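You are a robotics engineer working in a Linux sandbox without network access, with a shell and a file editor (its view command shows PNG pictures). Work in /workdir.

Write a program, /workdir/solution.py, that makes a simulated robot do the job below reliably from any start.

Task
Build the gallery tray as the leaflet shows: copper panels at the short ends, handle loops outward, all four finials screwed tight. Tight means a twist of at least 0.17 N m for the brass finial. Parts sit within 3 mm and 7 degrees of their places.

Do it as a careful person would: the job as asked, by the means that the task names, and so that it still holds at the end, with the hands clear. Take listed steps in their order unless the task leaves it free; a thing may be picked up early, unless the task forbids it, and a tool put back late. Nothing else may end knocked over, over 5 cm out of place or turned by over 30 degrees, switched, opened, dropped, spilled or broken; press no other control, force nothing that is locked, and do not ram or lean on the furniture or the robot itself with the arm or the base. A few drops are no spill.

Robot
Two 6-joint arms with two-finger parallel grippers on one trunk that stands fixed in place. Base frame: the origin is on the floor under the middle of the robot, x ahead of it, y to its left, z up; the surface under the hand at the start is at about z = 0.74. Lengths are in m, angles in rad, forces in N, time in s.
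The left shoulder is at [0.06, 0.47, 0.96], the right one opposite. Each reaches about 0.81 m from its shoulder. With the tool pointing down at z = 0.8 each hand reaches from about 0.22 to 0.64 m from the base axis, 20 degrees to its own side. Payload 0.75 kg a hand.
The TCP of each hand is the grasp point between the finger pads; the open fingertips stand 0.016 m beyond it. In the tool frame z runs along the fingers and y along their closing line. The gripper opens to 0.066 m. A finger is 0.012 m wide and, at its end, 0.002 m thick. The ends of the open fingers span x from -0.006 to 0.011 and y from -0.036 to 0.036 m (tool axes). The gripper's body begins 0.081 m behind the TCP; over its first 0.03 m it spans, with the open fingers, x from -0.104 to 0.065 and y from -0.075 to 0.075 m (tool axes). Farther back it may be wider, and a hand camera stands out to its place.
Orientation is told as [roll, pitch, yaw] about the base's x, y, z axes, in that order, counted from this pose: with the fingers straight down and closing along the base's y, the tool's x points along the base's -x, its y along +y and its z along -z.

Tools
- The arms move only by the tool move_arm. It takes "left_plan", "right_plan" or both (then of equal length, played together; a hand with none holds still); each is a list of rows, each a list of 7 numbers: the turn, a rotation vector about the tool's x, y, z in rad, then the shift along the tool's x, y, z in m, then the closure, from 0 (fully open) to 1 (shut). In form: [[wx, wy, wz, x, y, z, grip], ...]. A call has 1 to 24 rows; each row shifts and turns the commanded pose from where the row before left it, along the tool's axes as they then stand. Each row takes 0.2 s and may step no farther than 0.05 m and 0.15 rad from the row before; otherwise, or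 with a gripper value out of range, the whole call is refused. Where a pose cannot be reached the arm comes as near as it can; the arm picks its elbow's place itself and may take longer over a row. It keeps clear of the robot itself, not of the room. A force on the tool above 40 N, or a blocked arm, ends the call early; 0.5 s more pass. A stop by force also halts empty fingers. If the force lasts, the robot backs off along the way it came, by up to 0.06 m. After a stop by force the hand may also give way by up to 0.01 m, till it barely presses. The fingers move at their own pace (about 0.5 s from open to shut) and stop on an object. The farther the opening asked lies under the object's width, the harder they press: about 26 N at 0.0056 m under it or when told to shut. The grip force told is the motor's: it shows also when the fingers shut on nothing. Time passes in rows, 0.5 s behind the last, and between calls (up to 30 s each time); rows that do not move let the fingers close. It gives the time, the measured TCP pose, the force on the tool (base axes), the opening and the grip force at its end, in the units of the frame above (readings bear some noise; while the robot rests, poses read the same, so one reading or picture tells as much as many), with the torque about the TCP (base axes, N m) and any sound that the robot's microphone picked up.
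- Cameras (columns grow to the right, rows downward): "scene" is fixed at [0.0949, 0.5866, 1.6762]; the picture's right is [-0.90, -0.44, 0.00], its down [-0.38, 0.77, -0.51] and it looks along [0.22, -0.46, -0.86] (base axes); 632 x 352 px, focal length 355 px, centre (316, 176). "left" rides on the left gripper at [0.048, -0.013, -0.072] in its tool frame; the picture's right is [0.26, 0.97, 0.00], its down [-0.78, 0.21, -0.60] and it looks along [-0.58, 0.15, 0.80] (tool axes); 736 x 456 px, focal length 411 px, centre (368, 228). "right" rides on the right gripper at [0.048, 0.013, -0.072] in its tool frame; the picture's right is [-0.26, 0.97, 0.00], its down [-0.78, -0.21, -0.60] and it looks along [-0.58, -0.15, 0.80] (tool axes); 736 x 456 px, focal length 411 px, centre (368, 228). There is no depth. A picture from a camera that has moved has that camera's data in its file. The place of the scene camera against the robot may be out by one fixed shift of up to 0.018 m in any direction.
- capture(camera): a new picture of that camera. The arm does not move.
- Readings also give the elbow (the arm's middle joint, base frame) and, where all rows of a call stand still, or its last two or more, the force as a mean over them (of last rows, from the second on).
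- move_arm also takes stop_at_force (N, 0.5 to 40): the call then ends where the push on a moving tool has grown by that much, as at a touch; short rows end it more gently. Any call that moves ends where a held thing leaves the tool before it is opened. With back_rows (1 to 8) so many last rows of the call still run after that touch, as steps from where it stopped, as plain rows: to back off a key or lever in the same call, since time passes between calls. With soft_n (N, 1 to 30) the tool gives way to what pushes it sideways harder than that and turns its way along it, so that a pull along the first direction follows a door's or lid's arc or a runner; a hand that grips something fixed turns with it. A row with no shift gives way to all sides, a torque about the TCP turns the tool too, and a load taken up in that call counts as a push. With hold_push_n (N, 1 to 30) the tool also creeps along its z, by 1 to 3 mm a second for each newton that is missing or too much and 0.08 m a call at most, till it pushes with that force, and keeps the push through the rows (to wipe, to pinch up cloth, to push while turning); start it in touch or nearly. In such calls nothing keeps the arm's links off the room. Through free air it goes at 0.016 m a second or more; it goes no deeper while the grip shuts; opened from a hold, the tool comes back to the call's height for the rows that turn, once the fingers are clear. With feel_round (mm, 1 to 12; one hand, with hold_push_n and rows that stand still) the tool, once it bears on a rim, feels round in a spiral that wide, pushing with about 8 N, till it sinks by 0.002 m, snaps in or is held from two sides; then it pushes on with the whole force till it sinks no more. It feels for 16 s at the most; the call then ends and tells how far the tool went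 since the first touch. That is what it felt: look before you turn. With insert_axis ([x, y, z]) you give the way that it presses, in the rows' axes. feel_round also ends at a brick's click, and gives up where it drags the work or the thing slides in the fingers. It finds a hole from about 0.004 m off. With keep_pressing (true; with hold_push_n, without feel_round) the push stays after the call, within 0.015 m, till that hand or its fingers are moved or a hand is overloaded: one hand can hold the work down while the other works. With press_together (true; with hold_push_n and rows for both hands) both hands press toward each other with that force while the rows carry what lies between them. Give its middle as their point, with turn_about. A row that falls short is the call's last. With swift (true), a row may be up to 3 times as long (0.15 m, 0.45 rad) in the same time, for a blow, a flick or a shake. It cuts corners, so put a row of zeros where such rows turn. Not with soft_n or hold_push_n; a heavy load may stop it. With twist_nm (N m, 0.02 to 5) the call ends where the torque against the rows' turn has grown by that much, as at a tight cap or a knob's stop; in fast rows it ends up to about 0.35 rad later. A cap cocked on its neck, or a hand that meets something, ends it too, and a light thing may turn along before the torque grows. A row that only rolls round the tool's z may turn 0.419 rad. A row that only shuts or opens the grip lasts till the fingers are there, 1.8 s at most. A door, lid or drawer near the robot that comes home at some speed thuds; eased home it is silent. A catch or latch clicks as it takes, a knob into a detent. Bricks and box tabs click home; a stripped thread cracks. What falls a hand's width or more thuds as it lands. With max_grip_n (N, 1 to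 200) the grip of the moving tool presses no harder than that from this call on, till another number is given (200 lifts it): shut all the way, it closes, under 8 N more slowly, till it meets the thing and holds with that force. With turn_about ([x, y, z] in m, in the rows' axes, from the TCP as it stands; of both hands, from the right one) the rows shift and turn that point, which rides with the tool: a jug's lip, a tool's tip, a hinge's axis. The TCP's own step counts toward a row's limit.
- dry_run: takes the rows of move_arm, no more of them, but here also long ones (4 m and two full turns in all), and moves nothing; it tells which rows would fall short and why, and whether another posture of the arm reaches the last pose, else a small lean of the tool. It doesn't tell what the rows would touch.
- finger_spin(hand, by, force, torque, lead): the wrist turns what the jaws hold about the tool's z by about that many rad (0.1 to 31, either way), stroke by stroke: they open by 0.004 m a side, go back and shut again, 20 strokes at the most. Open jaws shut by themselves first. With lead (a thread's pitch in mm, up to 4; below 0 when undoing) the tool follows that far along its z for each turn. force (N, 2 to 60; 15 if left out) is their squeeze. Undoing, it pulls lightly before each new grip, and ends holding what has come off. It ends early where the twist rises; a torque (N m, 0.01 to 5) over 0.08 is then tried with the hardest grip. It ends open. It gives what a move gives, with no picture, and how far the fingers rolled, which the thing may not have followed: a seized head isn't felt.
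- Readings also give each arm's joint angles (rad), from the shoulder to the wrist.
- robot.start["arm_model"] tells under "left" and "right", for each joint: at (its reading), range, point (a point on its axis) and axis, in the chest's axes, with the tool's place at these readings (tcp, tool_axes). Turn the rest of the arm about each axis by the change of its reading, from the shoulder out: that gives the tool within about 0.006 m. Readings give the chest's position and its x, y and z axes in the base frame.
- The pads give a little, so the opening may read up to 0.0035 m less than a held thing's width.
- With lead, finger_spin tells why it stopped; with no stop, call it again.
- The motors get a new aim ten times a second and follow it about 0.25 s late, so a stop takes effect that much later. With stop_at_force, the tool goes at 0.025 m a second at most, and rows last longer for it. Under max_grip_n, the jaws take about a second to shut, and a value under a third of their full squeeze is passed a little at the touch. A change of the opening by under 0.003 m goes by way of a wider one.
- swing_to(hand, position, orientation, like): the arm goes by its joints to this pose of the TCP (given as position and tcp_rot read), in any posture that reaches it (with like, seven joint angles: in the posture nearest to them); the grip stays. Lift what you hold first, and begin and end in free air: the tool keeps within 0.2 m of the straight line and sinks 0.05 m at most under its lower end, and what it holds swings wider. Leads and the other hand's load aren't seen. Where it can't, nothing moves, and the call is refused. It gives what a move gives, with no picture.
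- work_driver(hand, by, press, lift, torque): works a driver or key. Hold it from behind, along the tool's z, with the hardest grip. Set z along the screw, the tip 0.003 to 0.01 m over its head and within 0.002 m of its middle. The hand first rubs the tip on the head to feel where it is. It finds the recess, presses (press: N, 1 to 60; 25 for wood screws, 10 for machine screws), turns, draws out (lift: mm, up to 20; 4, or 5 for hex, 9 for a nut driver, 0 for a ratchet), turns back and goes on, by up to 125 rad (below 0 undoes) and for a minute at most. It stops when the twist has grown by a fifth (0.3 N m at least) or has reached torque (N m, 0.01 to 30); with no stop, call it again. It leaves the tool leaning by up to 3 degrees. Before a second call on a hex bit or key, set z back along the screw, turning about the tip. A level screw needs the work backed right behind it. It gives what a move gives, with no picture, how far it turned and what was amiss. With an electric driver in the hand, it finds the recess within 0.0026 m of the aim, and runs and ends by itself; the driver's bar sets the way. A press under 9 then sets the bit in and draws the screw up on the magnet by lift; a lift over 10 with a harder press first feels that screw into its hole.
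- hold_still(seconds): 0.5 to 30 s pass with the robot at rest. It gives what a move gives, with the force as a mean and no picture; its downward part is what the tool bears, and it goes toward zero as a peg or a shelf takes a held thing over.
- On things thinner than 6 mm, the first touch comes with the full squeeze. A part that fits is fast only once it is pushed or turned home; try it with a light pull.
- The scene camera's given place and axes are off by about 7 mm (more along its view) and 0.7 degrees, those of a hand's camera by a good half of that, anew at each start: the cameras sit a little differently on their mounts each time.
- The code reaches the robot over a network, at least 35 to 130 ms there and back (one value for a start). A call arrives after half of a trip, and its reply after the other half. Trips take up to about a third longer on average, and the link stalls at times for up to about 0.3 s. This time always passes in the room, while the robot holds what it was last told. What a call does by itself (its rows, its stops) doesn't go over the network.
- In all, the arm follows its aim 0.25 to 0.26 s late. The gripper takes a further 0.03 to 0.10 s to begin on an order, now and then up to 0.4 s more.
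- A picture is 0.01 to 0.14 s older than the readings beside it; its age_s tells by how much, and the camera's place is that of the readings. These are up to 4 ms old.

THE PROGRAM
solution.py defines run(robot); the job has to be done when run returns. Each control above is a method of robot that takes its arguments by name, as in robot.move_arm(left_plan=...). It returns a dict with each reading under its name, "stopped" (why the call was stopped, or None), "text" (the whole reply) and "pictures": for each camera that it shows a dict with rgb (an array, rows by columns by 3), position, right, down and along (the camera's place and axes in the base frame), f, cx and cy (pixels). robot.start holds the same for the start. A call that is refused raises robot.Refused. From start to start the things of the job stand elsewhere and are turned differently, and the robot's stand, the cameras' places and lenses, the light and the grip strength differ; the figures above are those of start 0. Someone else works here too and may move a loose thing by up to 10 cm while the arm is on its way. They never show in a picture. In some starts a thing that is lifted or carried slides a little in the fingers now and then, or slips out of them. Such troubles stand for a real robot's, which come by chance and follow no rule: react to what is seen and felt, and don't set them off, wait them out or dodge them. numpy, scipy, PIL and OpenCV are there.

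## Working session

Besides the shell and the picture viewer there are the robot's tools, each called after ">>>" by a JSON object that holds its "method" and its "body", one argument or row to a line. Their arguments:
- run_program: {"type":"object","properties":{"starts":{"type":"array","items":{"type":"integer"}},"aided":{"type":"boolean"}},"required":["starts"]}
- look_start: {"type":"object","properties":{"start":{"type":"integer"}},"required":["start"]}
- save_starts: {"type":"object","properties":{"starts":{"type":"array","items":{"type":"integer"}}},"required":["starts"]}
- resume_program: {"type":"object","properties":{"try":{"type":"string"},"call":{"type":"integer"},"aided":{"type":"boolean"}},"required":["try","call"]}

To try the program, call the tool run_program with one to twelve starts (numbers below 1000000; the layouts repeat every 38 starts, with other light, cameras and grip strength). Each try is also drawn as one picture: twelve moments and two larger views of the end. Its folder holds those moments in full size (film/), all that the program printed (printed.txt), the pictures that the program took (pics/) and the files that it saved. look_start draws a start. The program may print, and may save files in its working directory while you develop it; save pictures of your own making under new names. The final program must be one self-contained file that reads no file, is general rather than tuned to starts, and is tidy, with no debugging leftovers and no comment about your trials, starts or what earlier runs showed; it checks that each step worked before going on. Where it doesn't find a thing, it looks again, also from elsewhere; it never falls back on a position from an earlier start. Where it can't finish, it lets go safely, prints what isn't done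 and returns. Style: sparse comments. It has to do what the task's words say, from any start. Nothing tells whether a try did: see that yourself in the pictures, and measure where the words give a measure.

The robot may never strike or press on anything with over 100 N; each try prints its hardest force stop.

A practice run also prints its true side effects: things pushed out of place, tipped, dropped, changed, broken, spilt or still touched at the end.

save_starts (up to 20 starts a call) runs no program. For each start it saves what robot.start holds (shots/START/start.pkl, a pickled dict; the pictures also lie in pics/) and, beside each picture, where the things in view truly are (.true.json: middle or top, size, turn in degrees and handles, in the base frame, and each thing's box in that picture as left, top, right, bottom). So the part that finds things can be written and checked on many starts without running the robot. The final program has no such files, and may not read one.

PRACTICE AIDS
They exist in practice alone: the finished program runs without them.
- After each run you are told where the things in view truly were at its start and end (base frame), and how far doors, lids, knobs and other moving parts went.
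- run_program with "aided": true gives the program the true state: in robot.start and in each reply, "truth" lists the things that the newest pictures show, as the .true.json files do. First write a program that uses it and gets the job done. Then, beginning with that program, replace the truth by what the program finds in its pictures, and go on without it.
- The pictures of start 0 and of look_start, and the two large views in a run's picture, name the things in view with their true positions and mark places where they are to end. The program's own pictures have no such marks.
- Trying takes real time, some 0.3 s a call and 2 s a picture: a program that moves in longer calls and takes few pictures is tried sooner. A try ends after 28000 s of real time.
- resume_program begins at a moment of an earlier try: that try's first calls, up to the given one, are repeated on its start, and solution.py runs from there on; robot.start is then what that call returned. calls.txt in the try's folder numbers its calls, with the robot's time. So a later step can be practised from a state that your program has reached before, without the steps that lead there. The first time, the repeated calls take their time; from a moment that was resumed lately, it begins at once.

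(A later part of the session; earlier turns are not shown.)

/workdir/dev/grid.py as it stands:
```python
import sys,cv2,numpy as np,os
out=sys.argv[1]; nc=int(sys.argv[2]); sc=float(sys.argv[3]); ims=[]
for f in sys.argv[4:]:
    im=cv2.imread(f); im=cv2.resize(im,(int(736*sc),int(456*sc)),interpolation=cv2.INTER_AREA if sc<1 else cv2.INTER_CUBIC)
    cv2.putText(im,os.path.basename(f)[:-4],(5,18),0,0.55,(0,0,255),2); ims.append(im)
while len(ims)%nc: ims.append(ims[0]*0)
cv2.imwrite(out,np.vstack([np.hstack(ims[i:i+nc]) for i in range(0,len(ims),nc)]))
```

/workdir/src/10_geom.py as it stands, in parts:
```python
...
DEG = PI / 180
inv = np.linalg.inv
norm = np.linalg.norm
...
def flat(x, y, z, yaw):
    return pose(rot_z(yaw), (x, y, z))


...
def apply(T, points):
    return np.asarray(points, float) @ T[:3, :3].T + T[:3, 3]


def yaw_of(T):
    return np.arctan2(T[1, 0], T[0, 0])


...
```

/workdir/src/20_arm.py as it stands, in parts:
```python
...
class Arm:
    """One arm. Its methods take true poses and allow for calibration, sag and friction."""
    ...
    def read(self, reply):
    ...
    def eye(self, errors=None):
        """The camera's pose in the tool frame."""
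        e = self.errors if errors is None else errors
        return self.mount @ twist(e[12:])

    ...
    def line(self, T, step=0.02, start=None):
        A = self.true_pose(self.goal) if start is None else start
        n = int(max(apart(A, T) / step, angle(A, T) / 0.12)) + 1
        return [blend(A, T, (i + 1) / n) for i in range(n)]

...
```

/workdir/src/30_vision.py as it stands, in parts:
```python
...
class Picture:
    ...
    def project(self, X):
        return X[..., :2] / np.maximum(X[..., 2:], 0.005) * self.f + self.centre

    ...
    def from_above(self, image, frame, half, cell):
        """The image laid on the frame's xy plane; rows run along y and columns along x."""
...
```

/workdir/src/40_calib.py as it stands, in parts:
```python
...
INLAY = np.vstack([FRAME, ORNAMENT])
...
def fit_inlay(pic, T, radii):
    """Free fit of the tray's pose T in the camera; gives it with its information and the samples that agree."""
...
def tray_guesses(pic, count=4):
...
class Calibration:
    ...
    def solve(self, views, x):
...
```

View /workdir/tmp/a.png

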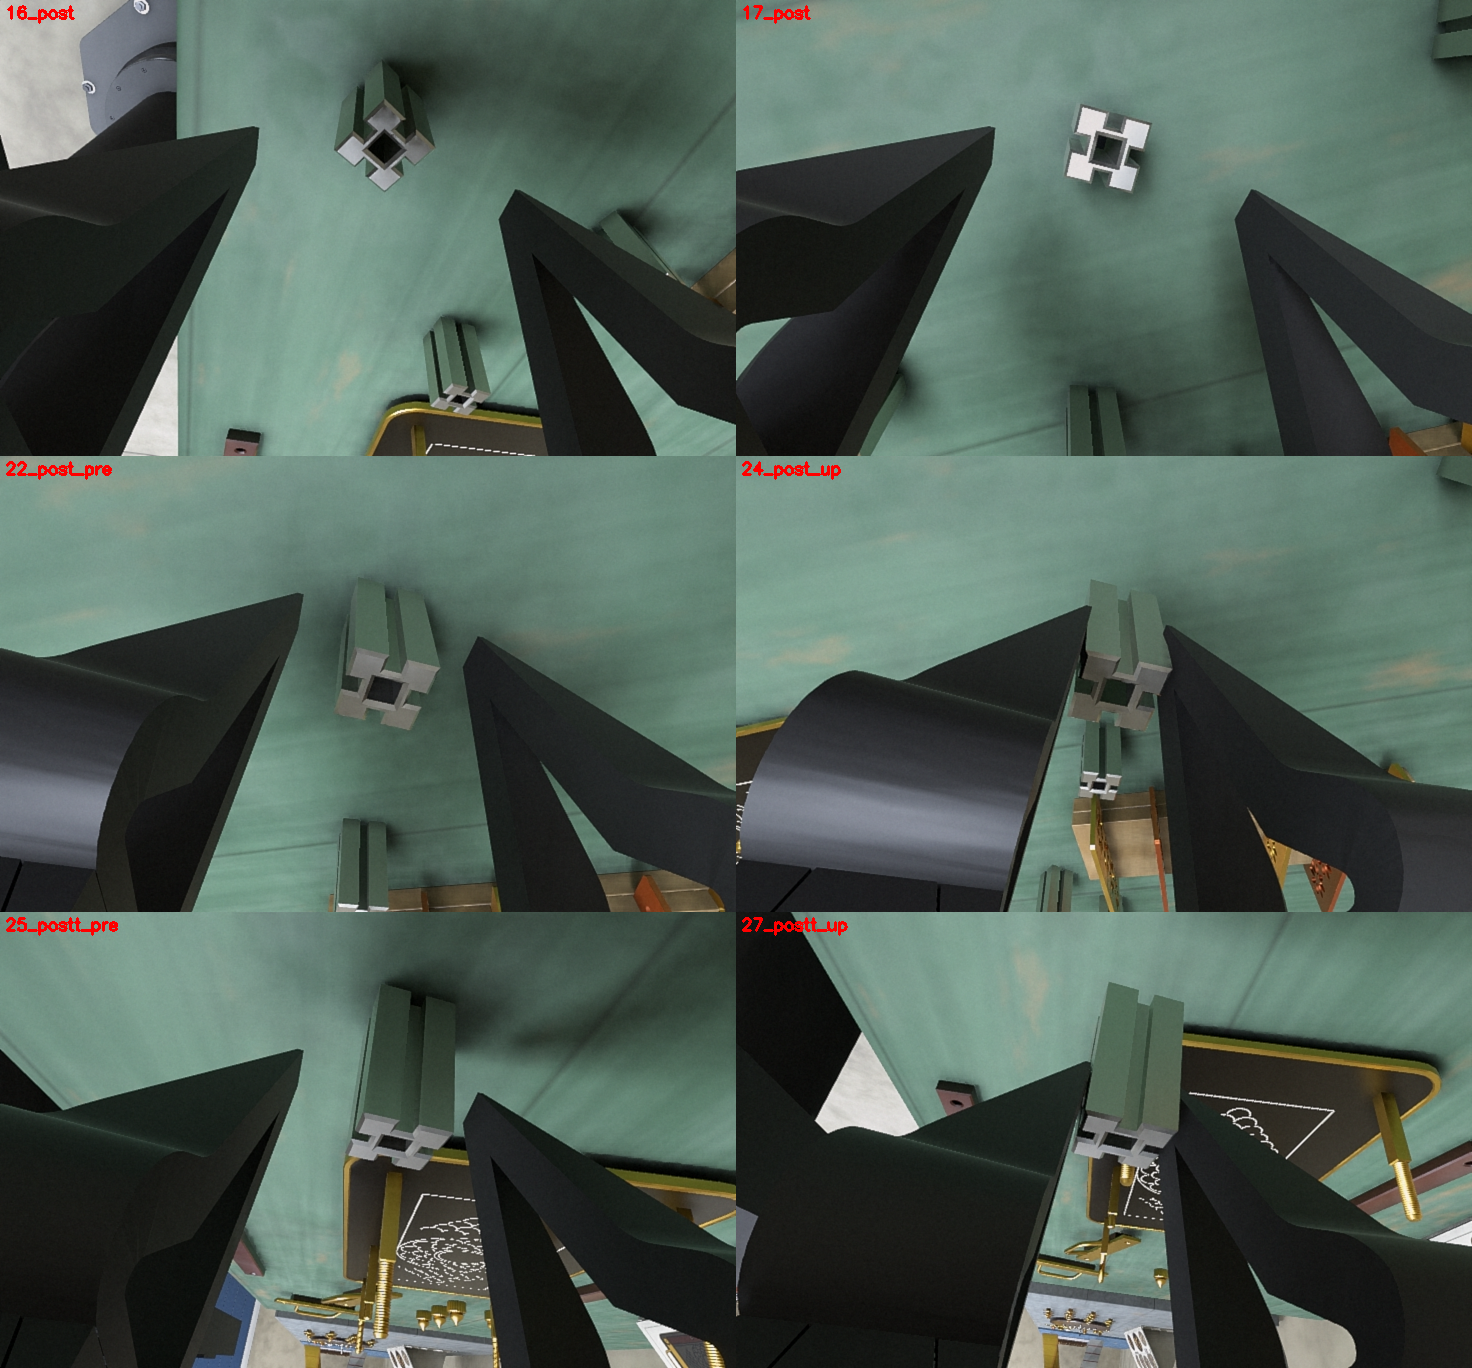

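View /workdir/tmp/b.png

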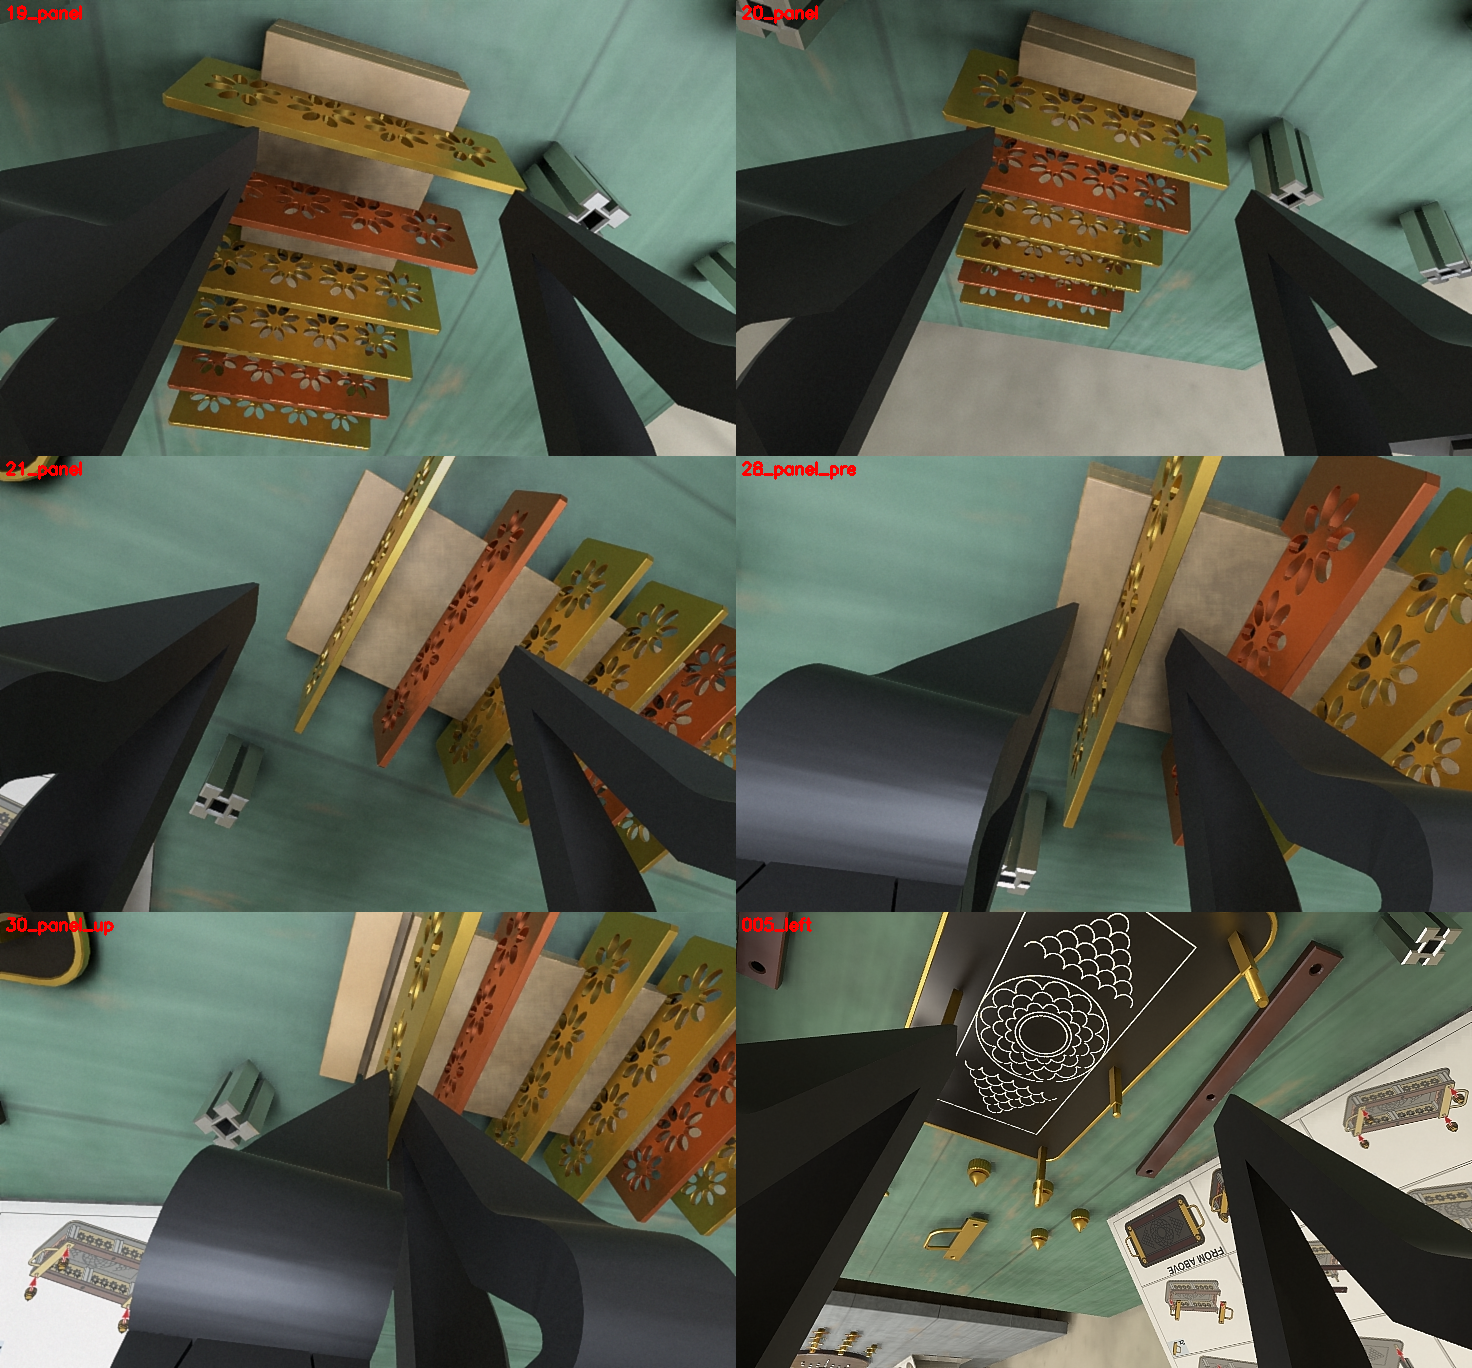

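```bash
cd /workdir; export OMP_NUM_THREADS=1; rm -f tmp/a.png tmp/b.png; python3 dev/grid.py tmp/a.png 2 1 tmp/s8/31_* tmp/s8/32_* tmp/s8/33_* tmp/s8/34_* tmp/s8/35_* tmp/s8/36_*; python3 dev/grid.py tmp/b.png 2 1 tmp/s8/37_* tmp/s8/38_* tmp/s8/40_* tmp/s8/42_* tmp/s8/43_* tmp/s8/45_*
```

```text
(no output)
```

View /workdir/tmp/a.png

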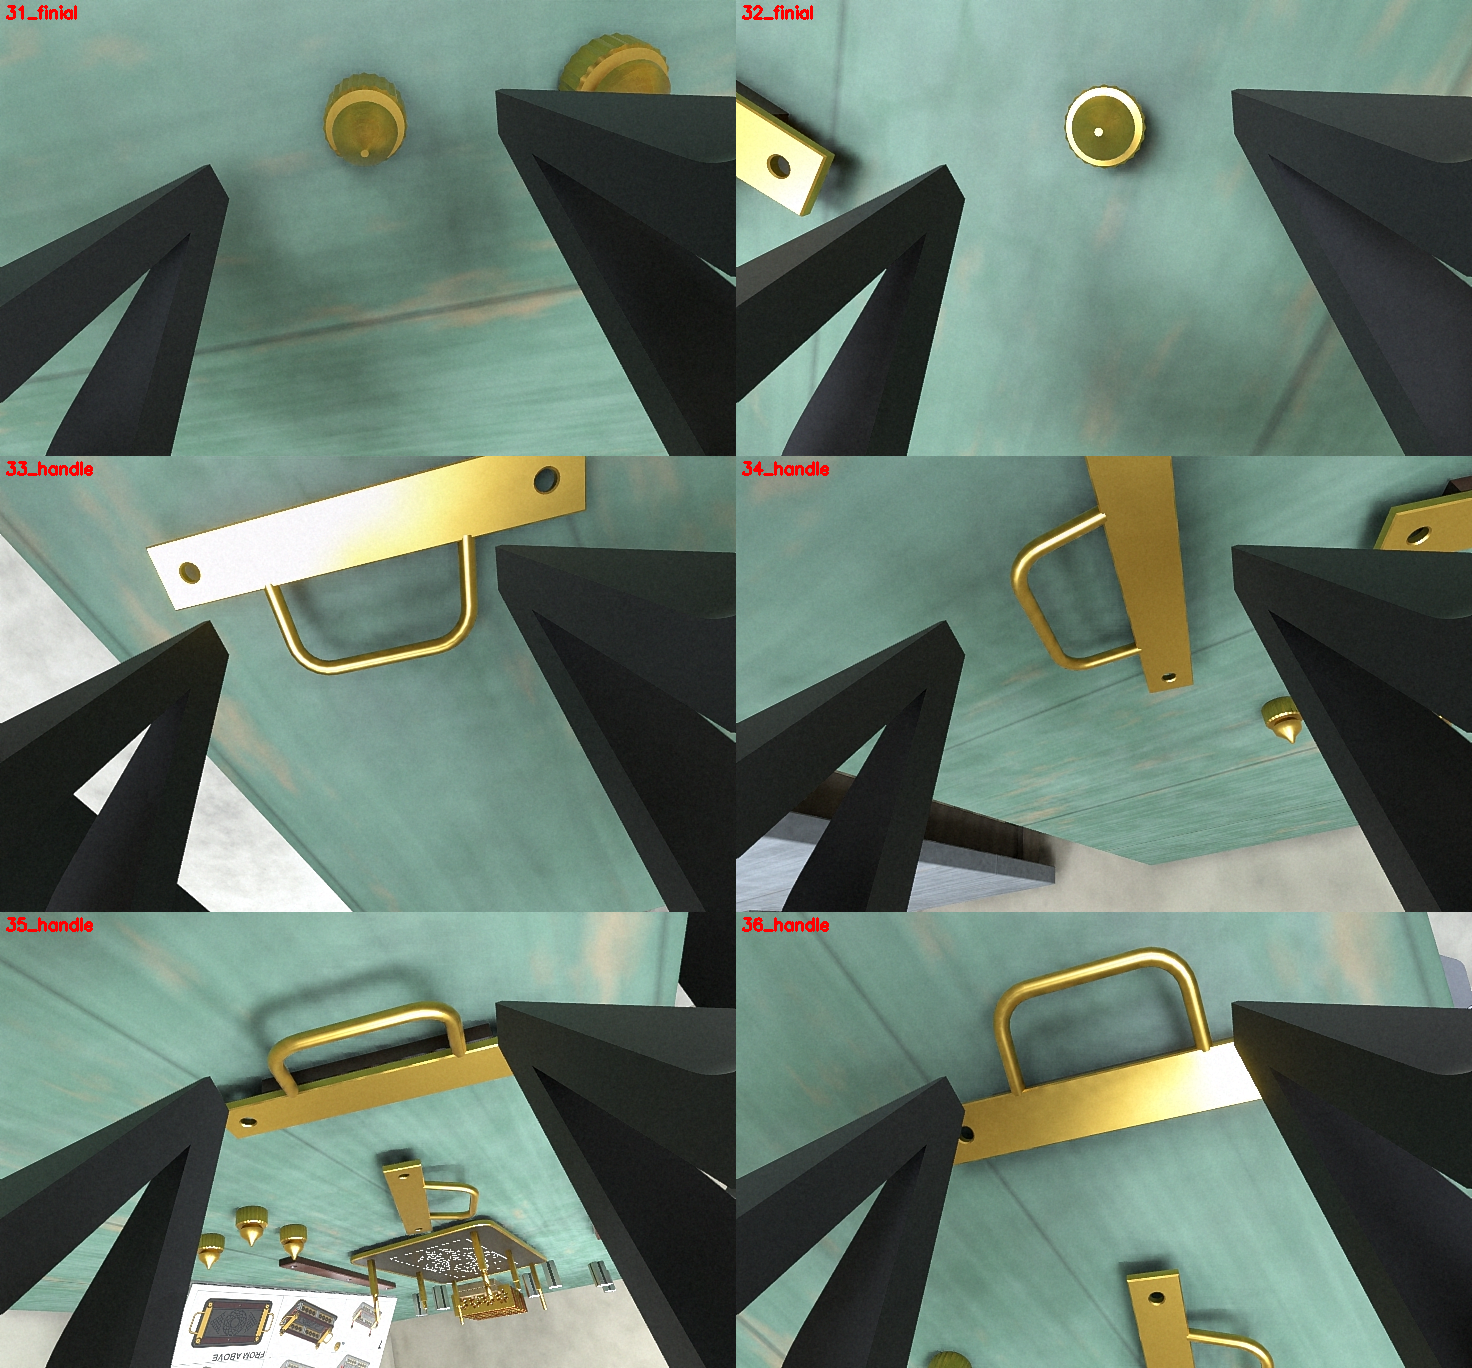

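View /workdir/tmp/b.png

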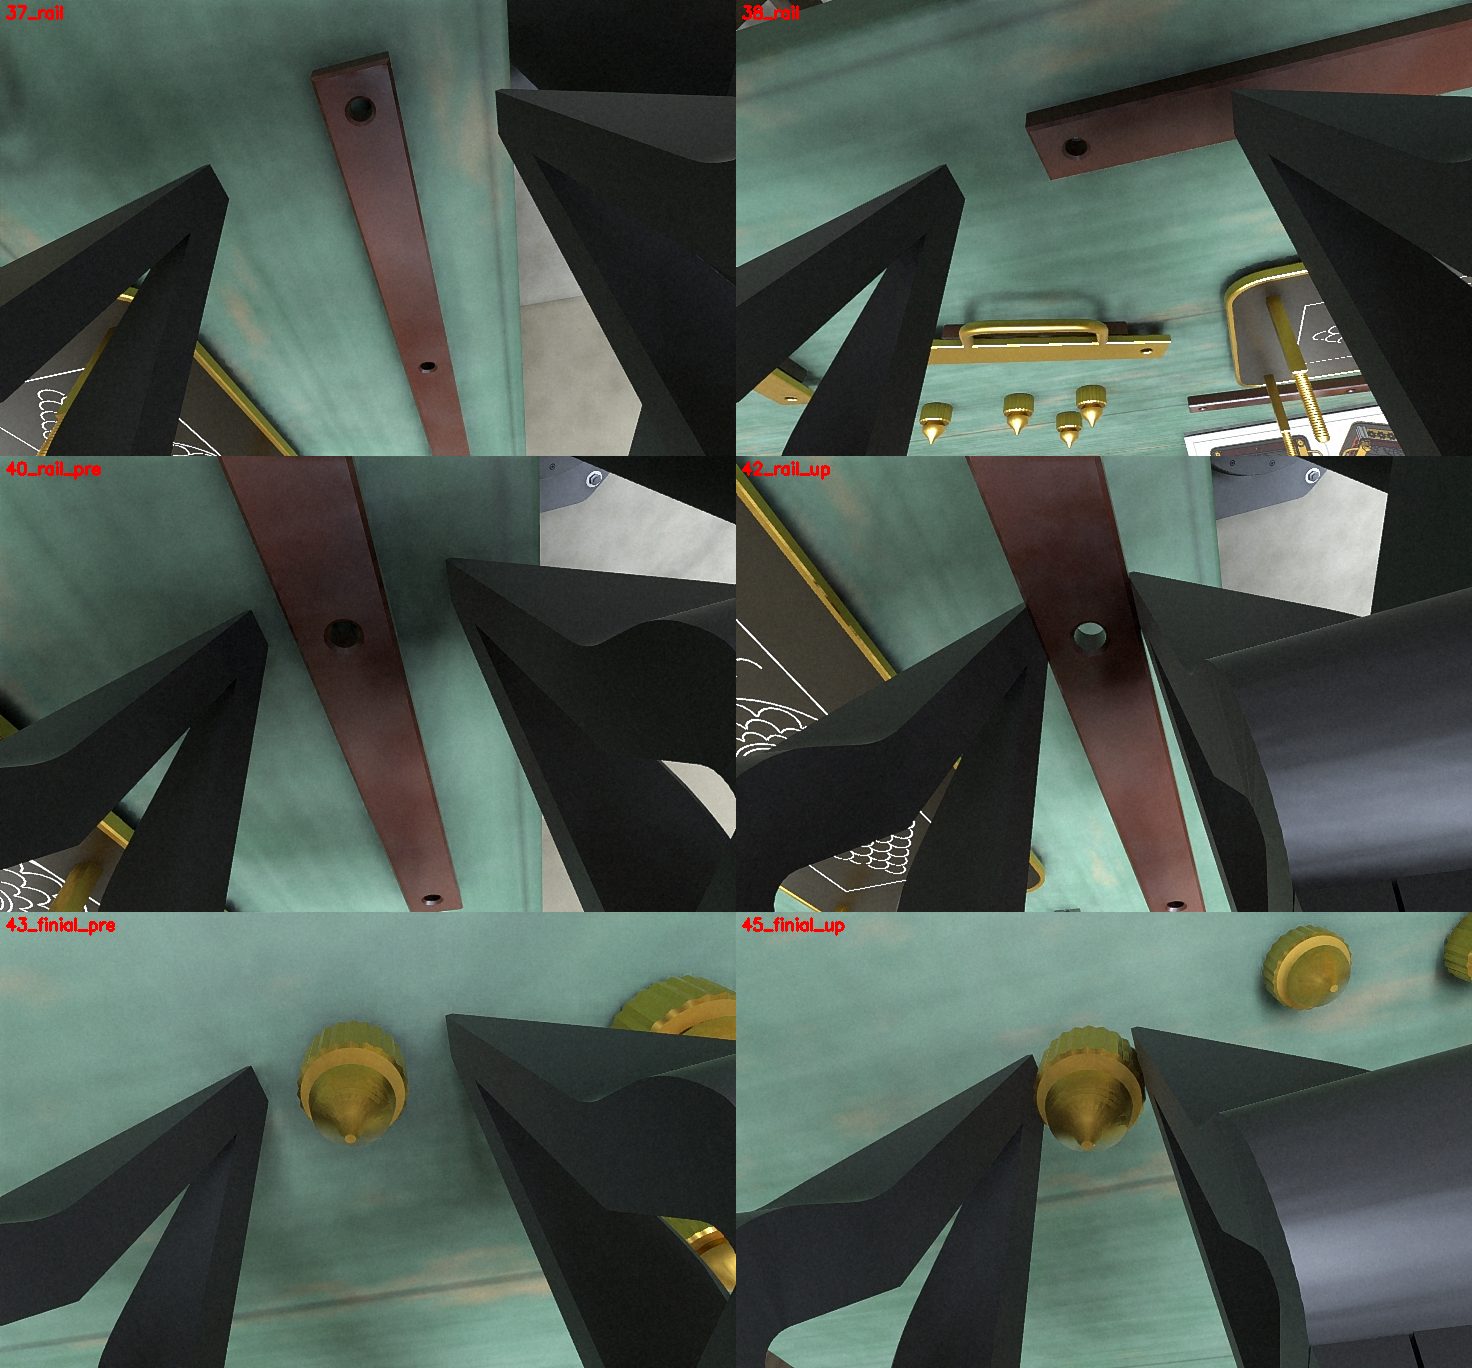

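```bash
cd /workdir; export OMP_NUM_THREADS=1; cat > dev/off.py <<'E'
import pickle,sys,glob,os
exec(''.join(open(f).read() for f in sorted(glob.glob('/workdir/src/*.py'))))
np.set_printoptions(precision=2, suppress=True, linewidth=200)
class FakeArm:
    def __init__(s,name): s.name=name; s.side=1 if name=='left' else -1
def mkpic(s,f=410.9):
    p=Picture.__new__(Picture); p.rgb=cv2.imdecode(s['png'],1); p.soft=cv2.GaussianBlur(p.rgb.astype(np.float32),(0,0),.7)
    p.f=s.get('f',f); p.centre=np.array([367.5,227.5]); p.size=np.array([736,456]); p.tcp=s['tcp']; p.camera=s['camera']; p.gap=s['gap']; p.q=s['q']; p.arm=FakeArm(s['h']); p.tag=s['tag']; p.truth=s.get('truth'); return p
def rect(p,F,half,cell,step=0.005):
    im=np.ascontiguousarray(p.from_above(p.rgb,F,half,cell)[:,:,::-1]); o=im.copy()
    for ax in (0,1):
        n=int(half[ax]/step)
        for k in range(-n,n+1):
            c=int(round((k*step+half[ax])/cell))
            if ax==0: cv2.line(o,(c,0),(c,9999),(0,0,255),1); cv2.putText(im,'%g'%round(k*step*1e3,1),(c+1,10),0,.35,(255,255,0),1);cv2.putText(o,'%g'%round(k*step*1e3,1),(c+1,10),0,.35,(255,255,0),1)
            else: cv2.line(o,(0,c),(9999,c),(0,0,255),1); cv2.putText(im,'%g'%round(k*step*1e3,1),(0,c-1),0,.35,(255,255,0),1);cv2.putText(o,'%g'%round(k*step*1e3,1),(0,c-1),0,.35,(255,255,0),1)
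    return cv2.addWeighted(im,.7,o,.3,0)
def hs(ims):
    H=max(i.shape[0] for i in ims); return np.hstack([np.pad(i,((0,H-i.shape[0]),(0,2),(0,0))) for i in ims])
def vs(ims):
    H=max(i.shape[1] for i in ims); return np.vstack([np.pad(i,((0,2),(0,H-i.shape[1]),(0,0))) for i in ims])
def ray(p,uv): d=p.camera[:3,:3]@np.r_[(np.array(uv)-p.centre)/p.f,1]; return p.camera[:3,3],d/norm(d)
def tri(obs):
    A=np.zeros((3,3));b=np.zeros(3)
    for p,uv in obs:
        o,d=ray(p,uv);M=np.eye(3)-np.outer(d,d);A+=M;b+=M@o
    X=np.linalg.solve(A,b);return X,[norm(np.cross(X-ray(p,uv)[0],ray(p,uv)[1]))*1e3 for p,uv in obs]
def onz(p,uv,z): o,d=ray(p,uv); return o+d*(z-o[2])/d[2]
E
cat > tmp/m1.py <<'E'
exec(open('dev/off.py').read())
S=[mkpic(s) for s in pickle.load(open('runs/008_start0/shots.pkl','rb'))]
for i in (17,31,33,37):
    for t in S[i].truth: print(i,{k:v for k,v in t.items() if k not in('box',)})
c=onz(S[17],(1108-736,148),.78);print(c)
a=rect(S[17],flat(*c,-28*DEG),(.014,.014),.00005,.002)
c=onz(S[32],(1105-736,126),.752);print(c)
b=rect(S[32],flat(*c,0),(.014,.014),.00005,.002)
c=onz(S[37],(360,110),.749);print(c)
d=rect(S[37],flat(*c,0),(.014,.014),.00005,.002)
cv2.imwrite('tmp/a.png',hs([a,b,d]))
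print(tri([(S[33],(546,479-456)),(S[34],(1168-736,677-456)),(S[35],(248,1122-912)),(S[36],(966-736,1134-912))]))
E
rm tmp/a.png; python3 tmp/m1.py | cut -c1-260
```

```text
17 {'name': 'oblong tray', 'centre': [0.436, 0.055, 0.777], 'size': [0.294, 0.169, 0.075], 'yaw': 93.0, 'tilt': 0, 'foot_top_z': [0.74, 0.815]}
17 {'name': 'grooved post', 'centre': [0.286, 0.37, 0.76], 'size': [0.02, 0.02, 0.04], 'yaw': -118.0, 'tilt': 0, 'foot_top_z': [0.74, 0.78]}
17 {'name': 'grooved post', 'centre': [0.399, 0.339, 0.76], 'size': [0.02, 0.02, 0.04], 'yaw': -22.0, 'tilt': 0, 'foot_top_z': [0.74, 0.78]}
17 {'name': 'grooved post', 'centre': [0.605, 0.304, 0.76], 'size': [0.02, 0.02, 0.04], 'yaw': -97.0, 'tilt': 0, 'foot_top_z': [0.74, 0.78]}
17 {'name': 'grooved post', 'centre': [0.28, 0.508, 0.76], 'size': [0.02, 0.02, 0.04], 'yaw': 172.0, 'tilt': 0, 'foot_top_z': [0.74, 0.78]}
17 {'name': 'grooved post', 'centre': [0.549, 0.269, 0.76], 'size': [0.02, 0.02, 0.04], 'yaw': 44.0, 'tilt': 0, 'foot_top_z': [0.74, 0.78]}
17 {'name': 'grooved post', 'centre': [0.356, 0.259, 0.76], 'size': [0.02, 0.02, 0.04], 'yaw': 82.0, 'tilt': 0, 'foot_top_z': [0.74, 0.78]}
17 {'name': 'brass panel', 'centre': [0.501, 0.503, 0.772], 'size': [0.112, 0.003, 0.039], 'yaw': -3.0, 'tilt': 0, 'foot_top_z': [0.752, 0.791]}
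17 {'name': 'brass panel', 'centre': [0.497, 0.431, 0.772], 'size': [0.112, 0.003, 0.039], 'yaw': -3.0, 'tilt': 0, 'foot_top_z': [0.752, 0.791]}
17 {'name': 'brass panel', 'centre': [0.495, 0.395, 0.772], 'size': [0.112, 0.003, 0.039], 'yaw': -3.0, 'tilt': 0, 'foot_top_z': [0.752, 0.791]}
17 {'name': 'brass panel', 'centre': [0.491, 0.323, 0.772], 'size': [0.112, 0.003, 0.039], 'yaw': -3.0, 'tilt': 0, 'foot_top_z': [0.752, 0.791]}
17 {'name': 'copper panel', 'centre': [0.499, 0.467, 0.772], 'size': [0.112, 0.003, 0.039], 'yaw': -3.0, 'tilt': 0, 'foot_top_z': [0.752, 0.791]}
17 {'name': 'copper panel', 'centre': [0.493, 0.359, 0.772], 'size': [0.112, 0.003, 0.039], 'yaw': -3.0, 'tilt': 0, 'foot_top_z': [0.752, 0.791]}
17 {'name': 'wooden rail', 'centre': [0.26, -0.014, 0.744], 'size': [0.274, 0.022, 0.009], 'yaw': -90.0, 'tilt': 0, 'foot_top_z': [0.74, 0.749]}
17 {'name': 'wooden rail', 'centre': [0.581, 0.008, 0.744], 'size': [0.274, 0.022, 0.009], 'yaw': -93.0, 'tilt': 0, 'foot_top_z': [0.74, 0.749]}
17 {'name': 'loop handle', 'centre': [0.373, -0.195, 0.752], 'size': [0.063, 0.149, 0.023], 'yaw': 161.0, 'tilt': 0, 'foot_top_z': [0.74, 0.763]}
31 {'name': 'oblong tray', 'centre': [0.436, 0.055, 0.777], 'size': [0.294, 0.169, 0.075], 'yaw': 93.0, 'tilt': 0, 'foot_top_z': [0.74, 0.815]}
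31 {'name': 'grooved post', 'centre': [0.286, 0.37, 0.76], 'size': [0.02, 0.02, 0.04], 'yaw': -117.0, 'tilt': 0, 'foot_top_z': [0.74, 0.78]}
31 {'name': 'grooved post', 'centre': [0.399, 0.339, 0.76], 'size': [0.02, 0.02, 0.04], 'yaw': -22.0, 'tilt': 0, 'foot_top_z': [0.74, 0.78]}
31 {'name': 'grooved post', 'centre': [0.605, 0.304, 0.76], 'size': [0.02, 0.02, 0.04], 'yaw': -97.0, 'tilt': 0, 'foot_top_z': [0.74, 0.78]}
31 {'name': 'grooved post', 'centre': [0.28, 0.508, 0.76], 'size': [0.02, 0.02, 0.04], 'yaw': 172.0, 'tilt': 0, 'foot_top_z': [0.74, 0.78]}
31 {'name': 'grooved post', 'centre': [0.549, 0.269, 0.76], 'size': [0.02, 0.02, 0.04], 'yaw': 44.0, 'tilt': 0, 'foot_top_z': [0.74, 0.78]}
31 {'name': 'grooved post', 'centre': [0.353, 0.26, 0.76], 'size': [0.02, 0.02, 0.04], 'yaw': 83.0, 'tilt': 0, 'foot_top_z': [0.74, 0.78]}
31 {'name': 'brass panel', 'centre': [0.501, 0.503, 0.772], 'size': [0.112, 0.003, 0.039], 'yaw': -3.0, 'tilt': 0, 'foot_top_z': [0.752, 0.791]}
31 {'name': 'brass panel', 'centre': [0.497, 0.431, 0.772], 'size': [0.112, 0.003, 0.039], 'yaw': -3.0, 'tilt': 0, 'foot_top_z': [0.752, 0.791]}
31 {'name': 'brass panel', 'centre': [0.495, 0.395, 0.772], 'size': [0.112, 0.003, 0.039], 'yaw': -3.0, 'tilt': 0, 'foot_top_z': [0.752, 0.791]}
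31 {'name': 'brass panel', 'centre': [0.49, 0.324, 0.772], 'size': [0.112, 0.003, 0.039], 'yaw': -2.0, 'tilt': 0, 'foot_top_z': [0.752, 0.791]}
31 {'name': 'copper panel', 'centre': [0.499, 0.467, 0.772], 'size': [0.112, 0.003, 0.039], 'yaw': -3.0, 'tilt': 0, 'foot_top_z': [0.752, 0.791]}
31 {'name': 'copper panel', 'centre': [0.493, 0.359, 0.772], 'size': [0.112, 0.003, 0.039], 'yaw': -3.0, 'tilt': 0, 'foot_top_z': [0.752, 0.791]}
31 {'name': 'wooden rail', 'centre': [0.26, -0.014, 0.744], 'size': [0.274, 0.022, 0.009], 'yaw': -90.0, 'tilt': 0, 'foot_top_z': [0.74, 0.749]}
31 {'name': 'wooden rail', 'centre': [0.581, 0.008, 0.744], 'size': [0.274, 0.022, 0.009], 'yaw': -93.0, 'tilt': 0, 'foot_top_z': [0.74, 0.749]}
31 {'name': 'loop handle', 'centre': [0.373, -0.195, 0.752], 'size': [0.063, 0.149, 0.023], 'yaw': 161.0, 'tilt': 0, 'foot_top_z': [0.74, 0.763]}
33 {'name': 'oblong tray', 'centre': [0.436, 0.055, 0.777], 'size': [0.294, 0.169, 0.075], 'yaw': 93.0, 'tilt': 0, 'foot_top_z': [0.74, 0.815]}
33 {'name': 'grooved post', 'centre': [0.286, 0.37, 0.76], 'size': [0.02, 0.02, 0.04], 'yaw': -117.0, 'tilt': 0, 'foot_top_z': [0.74, 0.78]}
33 {'name': 'grooved post', 'centre': [0.399, 0.339, 0.76], 'size': [0.02, 0.02, 0.04], 'yaw': -22.0, 'tilt': 0, 'foot_top_z': [0.74, 0.78]}
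33 {'name': 'grooved post', 'centre': [0.605, 0.304, 0.76], 'size': [0.02, 0.02, 0.04], 'yaw': -97.0, 'tilt': 0, 'foot_top_z': [0.74, 0.78]}
33 {'name': 'grooved post', 'centre': [0.28, 0.508, 0.76], 'size': [0.02, 0.02, 0.04], 'yaw': 172.0, 'tilt': 0, 'foot_top_z': [0.74, 0.78]}
33 {'name': 'grooved post', 'centre': [0.549, 0.269, 0.76], 'size': [0.02, 0.02, 0.04], 'yaw': 44.0, 'tilt': 0, 'foot_top_z': [0.74, 0.78]}
33 {'name': 'grooved post', 'centre': [0.353, 0.26, 0.76], 'size': [0.02, 0.02, 0.04], 'yaw': 83.0, 'tilt': 0, 'foot_top_z': [0.74, 0.78]}
33 {'name': 'brass panel', 'centre': [0.501, 0.503, 0.772], 'size': [0.112, 0.003, 0.039], 'yaw': -3.0, 'tilt': 0, 'foot_top_z': [0.752, 0.791]}
33 {'name': 'brass panel', 'centre': [0.497, 0.431, 0.772], 'size': [0.112, 0.003, 0.039], 'yaw': -3.0, 'tilt': 0, 'foot_top_z': [0.752, 0.791]}
33 {'name': 'brass panel', 'centre': [0.495, 0.395, 0.772], 'size': [0.112, 0.003, 0.039], 'yaw': -3.0, 'tilt': 0, 'foot_top_z': [0.752, 0.791]}
33 {'name': 'brass panel', 'centre': [0.49, 0.324, 0.772], 'size': [0.112, 0.003, 0.039], 'yaw': -2.0, 'tilt': 0, 'foot_top_z': [0.752, 0.791]}
33 {'name': 'copper panel', 'centre': [0.499, 0.467, 0.772], 'size': [0.112, 0.003, 0.039], 'yaw': -3.0, 'tilt': 0, 'foot_top_z': [0.752, 0.791]}
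33 {'name': 'copper panel', 'centre': [0.493, 0.359, 0.772], 'size': [0.112, 0.003, 0.039], 'yaw': -3.0, 'tilt': 0, 'foot_top_z': [0.752, 0.791]}
33 {'name': 'wooden rail', 'centre': [0.26, -0.014, 0.744], 'size': [0.274, 0.022, 0.009], 'yaw': -90.0, 'tilt': 0, 'foot_top_z': [0.74, 0.749]}
33 {'name': 'wooden rail', 'centre': [0.581, 0.008, 0.744], 'size': [0.274, 0.022, 0.009], 'yaw': -93.0, 'tilt': 0, 'foot_top_z': [0.74, 0.749]}
33 {'name': 'loop handle', 'centre': [0.373, -0.195, 0.752], 'size': [0.063, 0.149, 0.023], 'yaw': 161.0, 'tilt': 0, 'foot_top_z': [0.74, 0.763]}
37 {'name': 'oblong tray', 'centre': [0.436, 0.055, 0.777], 'size': [0.294, 0.169, 0.075], 'yaw': 93.0, 'tilt': 0, 'foot_top_z': [0.74, 0.815]}
37 {'name': 'grooved post', 'centre': [0.286, 0.37, 0.76], 'size': [0.02, 0.02, 0.04], 'yaw': -117.0, 'tilt': 0, 'foot_top_z': [0.74, 0.78]}
37 {'name': 'grooved post', 'centre': [0.399, 0.339, 0.76], 'size': [0.02, 0.02, 0.04], 'yaw': -22.0, 'tilt': 0, 'foot_top_z': [0.74, 0.78]}
37 {'name': 'grooved post', 'centre': [0.605, 0.304, 0.76], 'size': [0.02, 0.02, 0.04], 'yaw': -97.0, 'tilt': 0, 'foot_top_z': [0.74, 0.78]}
37 {'name': 'grooved post', 'centre': [0.28, 0.508, 0.76], 'size': [0.02, 0.02, 0.04], 'yaw': 172.0, 'tilt': 0, 'foot_top_z': [0.74, 0.78]}
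37 {'name': 'grooved post', 'centre': [0.549, 0.269, 0.76], 'size': [0.02, 0.02, 0.04], 'yaw': 44.0, 'tilt': 0, 'foot_top_z': [0.74, 0.78]}
37 {'name': 'grooved post', 'centre': [0.353, 0.26, 0.76], 'size': [0.02, 0.02, 0.04], 'yaw': 83.0, 'tilt': 0, 'foot_top_z': [0.74, 0.78]}
37 {'name': 'brass panel', 'centre': [0.501, 0.503, 0.772], 'size': [0.112, 0.003, 0.039], 'yaw': -3.0, 'tilt': 0, 'foot_top_z': [0.752, 0.791]}
37 {'name': 'brass panel', 'centre': [0.497, 0.431, 0.772], 'size': [0.112, 0.003, 0.039], 'yaw': -3.0, 'tilt': 0, 'foot_top_z': [0.752, 0.791]}
37 {'name': 'brass panel', 'centre': [0.495, 0.395, 0.772], 'size': [0.112, 0.003, 0.039], 'yaw': -3.0, 'tilt': 0, 'foot_top_z': [0.752, 0.791]}
37 {'name': 'brass panel', 'centre': [0.49, 0.324, 0.772], 'size': [0.112, 0.003, 0.039], 'yaw': -2.0, 'tilt': 0, 'foot_top_z': [0.752, 0.791]}
37 {'name': 'copper panel', 'centre': [0.499, 0.467, 0.772], 'size': [0.112, 0.003, 0.039], 'yaw': -3.0, 'tilt': 0, 'foot_top_z': [0.752, 0.791]}
37 {'name': 'copper panel', 'centre': [0.493, 0.359, 0.772], 'size': [0.112, 0.003, 0.039], 'yaw': -3.0, 'tilt': 0, 'foot_top_z': [0.752, 0.791]}
37 {'name': 'wooden rail', 'centre': [0.26, -0.014, 0.744], 'size': [0.274, 0.022, 0.009], 'yaw': -90.0, 'tilt': 0, 'foot_top_z': [0.74, 0.749]}
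37 {'name': 'wooden rail', 'centre': [0.581, 0.008, 0.744], 'size': [0.274, 0.022, 0.009], 'yaw': -93.0, 'tilt': 0, 'foot_top_z': [0.74, 0.749]}
37 {'name': 'loop handle', 'centre': [0.373, -0.195, 0.752], 'size': [0.063, 0.149, 0.023], 'yaw': 161.0, 'tilt': 0, 'foot_top_z': [0.74, 0.763]}
[0.29 0.37 0.78]
[ 0.49 -0.33  0.75]
[ 0.26 -0.14  0.75]
(array([ 0.4 , -0.37,  0.76]), [np.float64(1.1224416963360946), np.float64(1.5799300809743972), np.float64(1.1963162325570638), np.float64(0.8340265808074009)])
```

View /workdir/tmp/a.png

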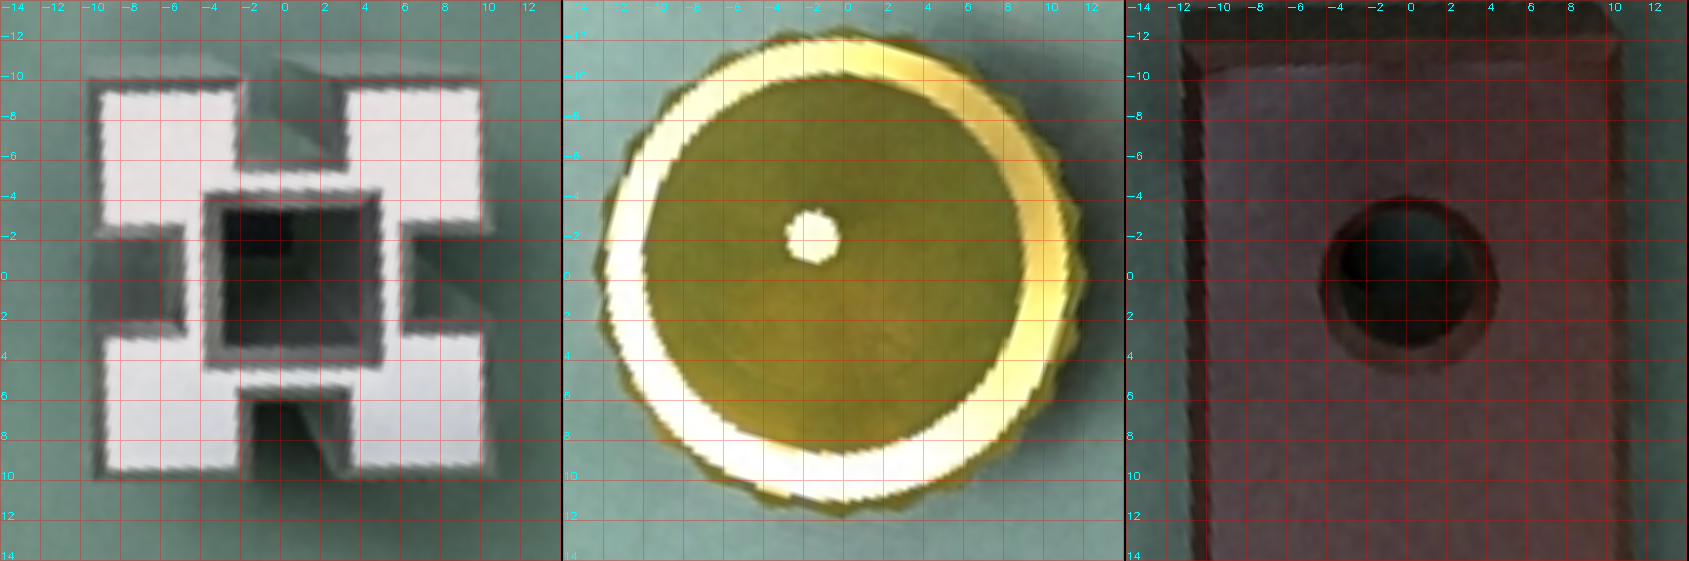

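```bash
cd /workdir; export OMP_NUM_THREADS=1; cat >> dev/off.py <<'E'
def calls(run):
    f=open(run+'/calls.pkl','rb');o=[]
    while 1:
        try:o.append(pickle.load(f))
        except Exception:return o
class FakeRobot:
    def __init__(s,start): s.start=start
def draw(p,T,edges,im=None,col=(0,0,255),sc=1):
    if im is None: im=cv2.resize(np.ascontiguousarray(p.rgb[:,:,::-1]),None,fx=sc,fy=sc,interpolation=cv2.INTER_CUBIC)
    for u in p.project(apply(inv(p.camera)@T,edges[:,:3])):
        if abs(u).max()<3000: cv2.circle(im,tuple(np.round(((u+.5)*sc-.5)*16).astype(int)),14,col,-1,cv2.LINE_AA,4)
    return im
E
cat > tmp/m2.py <<'E'
exec(open('dev/off.py').read())
C=calls('runs/008_start6');a=Arm(FakeRobot(C[0]),'left');a.read(C[-2][2])
d=dict(C[-1][2]['pictures']['left']);d['rgb']=cv2.imread('runs/008_start6/pics/005_left.png')[:,:,::-1].copy()
p=Picture(d,a);print(C[0]['truth'][0]['centre'],p.f)
ims=[]
for T in tray_guesses(p):
    r=fit_inlay(p,inv(p.camera)@T,(16, 12, 9, 6, 4, 3, 2, 1.5, 1.5));print(T[:3,3]*1e3,yaw_of(T)/DEG,r[2])
    ims.append(draw(p,p.camera@r[0],INLAY,draw(p,T,INLAY),(0,255,0)))
cv2.imwrite('tmp/a.png',hs(ims[:2]))
E
rm tmp/a.png; python3 tmp/m2.py | cut -c1-260
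```

```text
[0.373, 0.003, 0.777] 410.9
[ 652. -188.  750.] 144.0 22
[ 648. -188.  750.] 150.0 23
[ 668. -180.  750.] 96.0 10
[ 662. -188.  750.] 126.0 9
```

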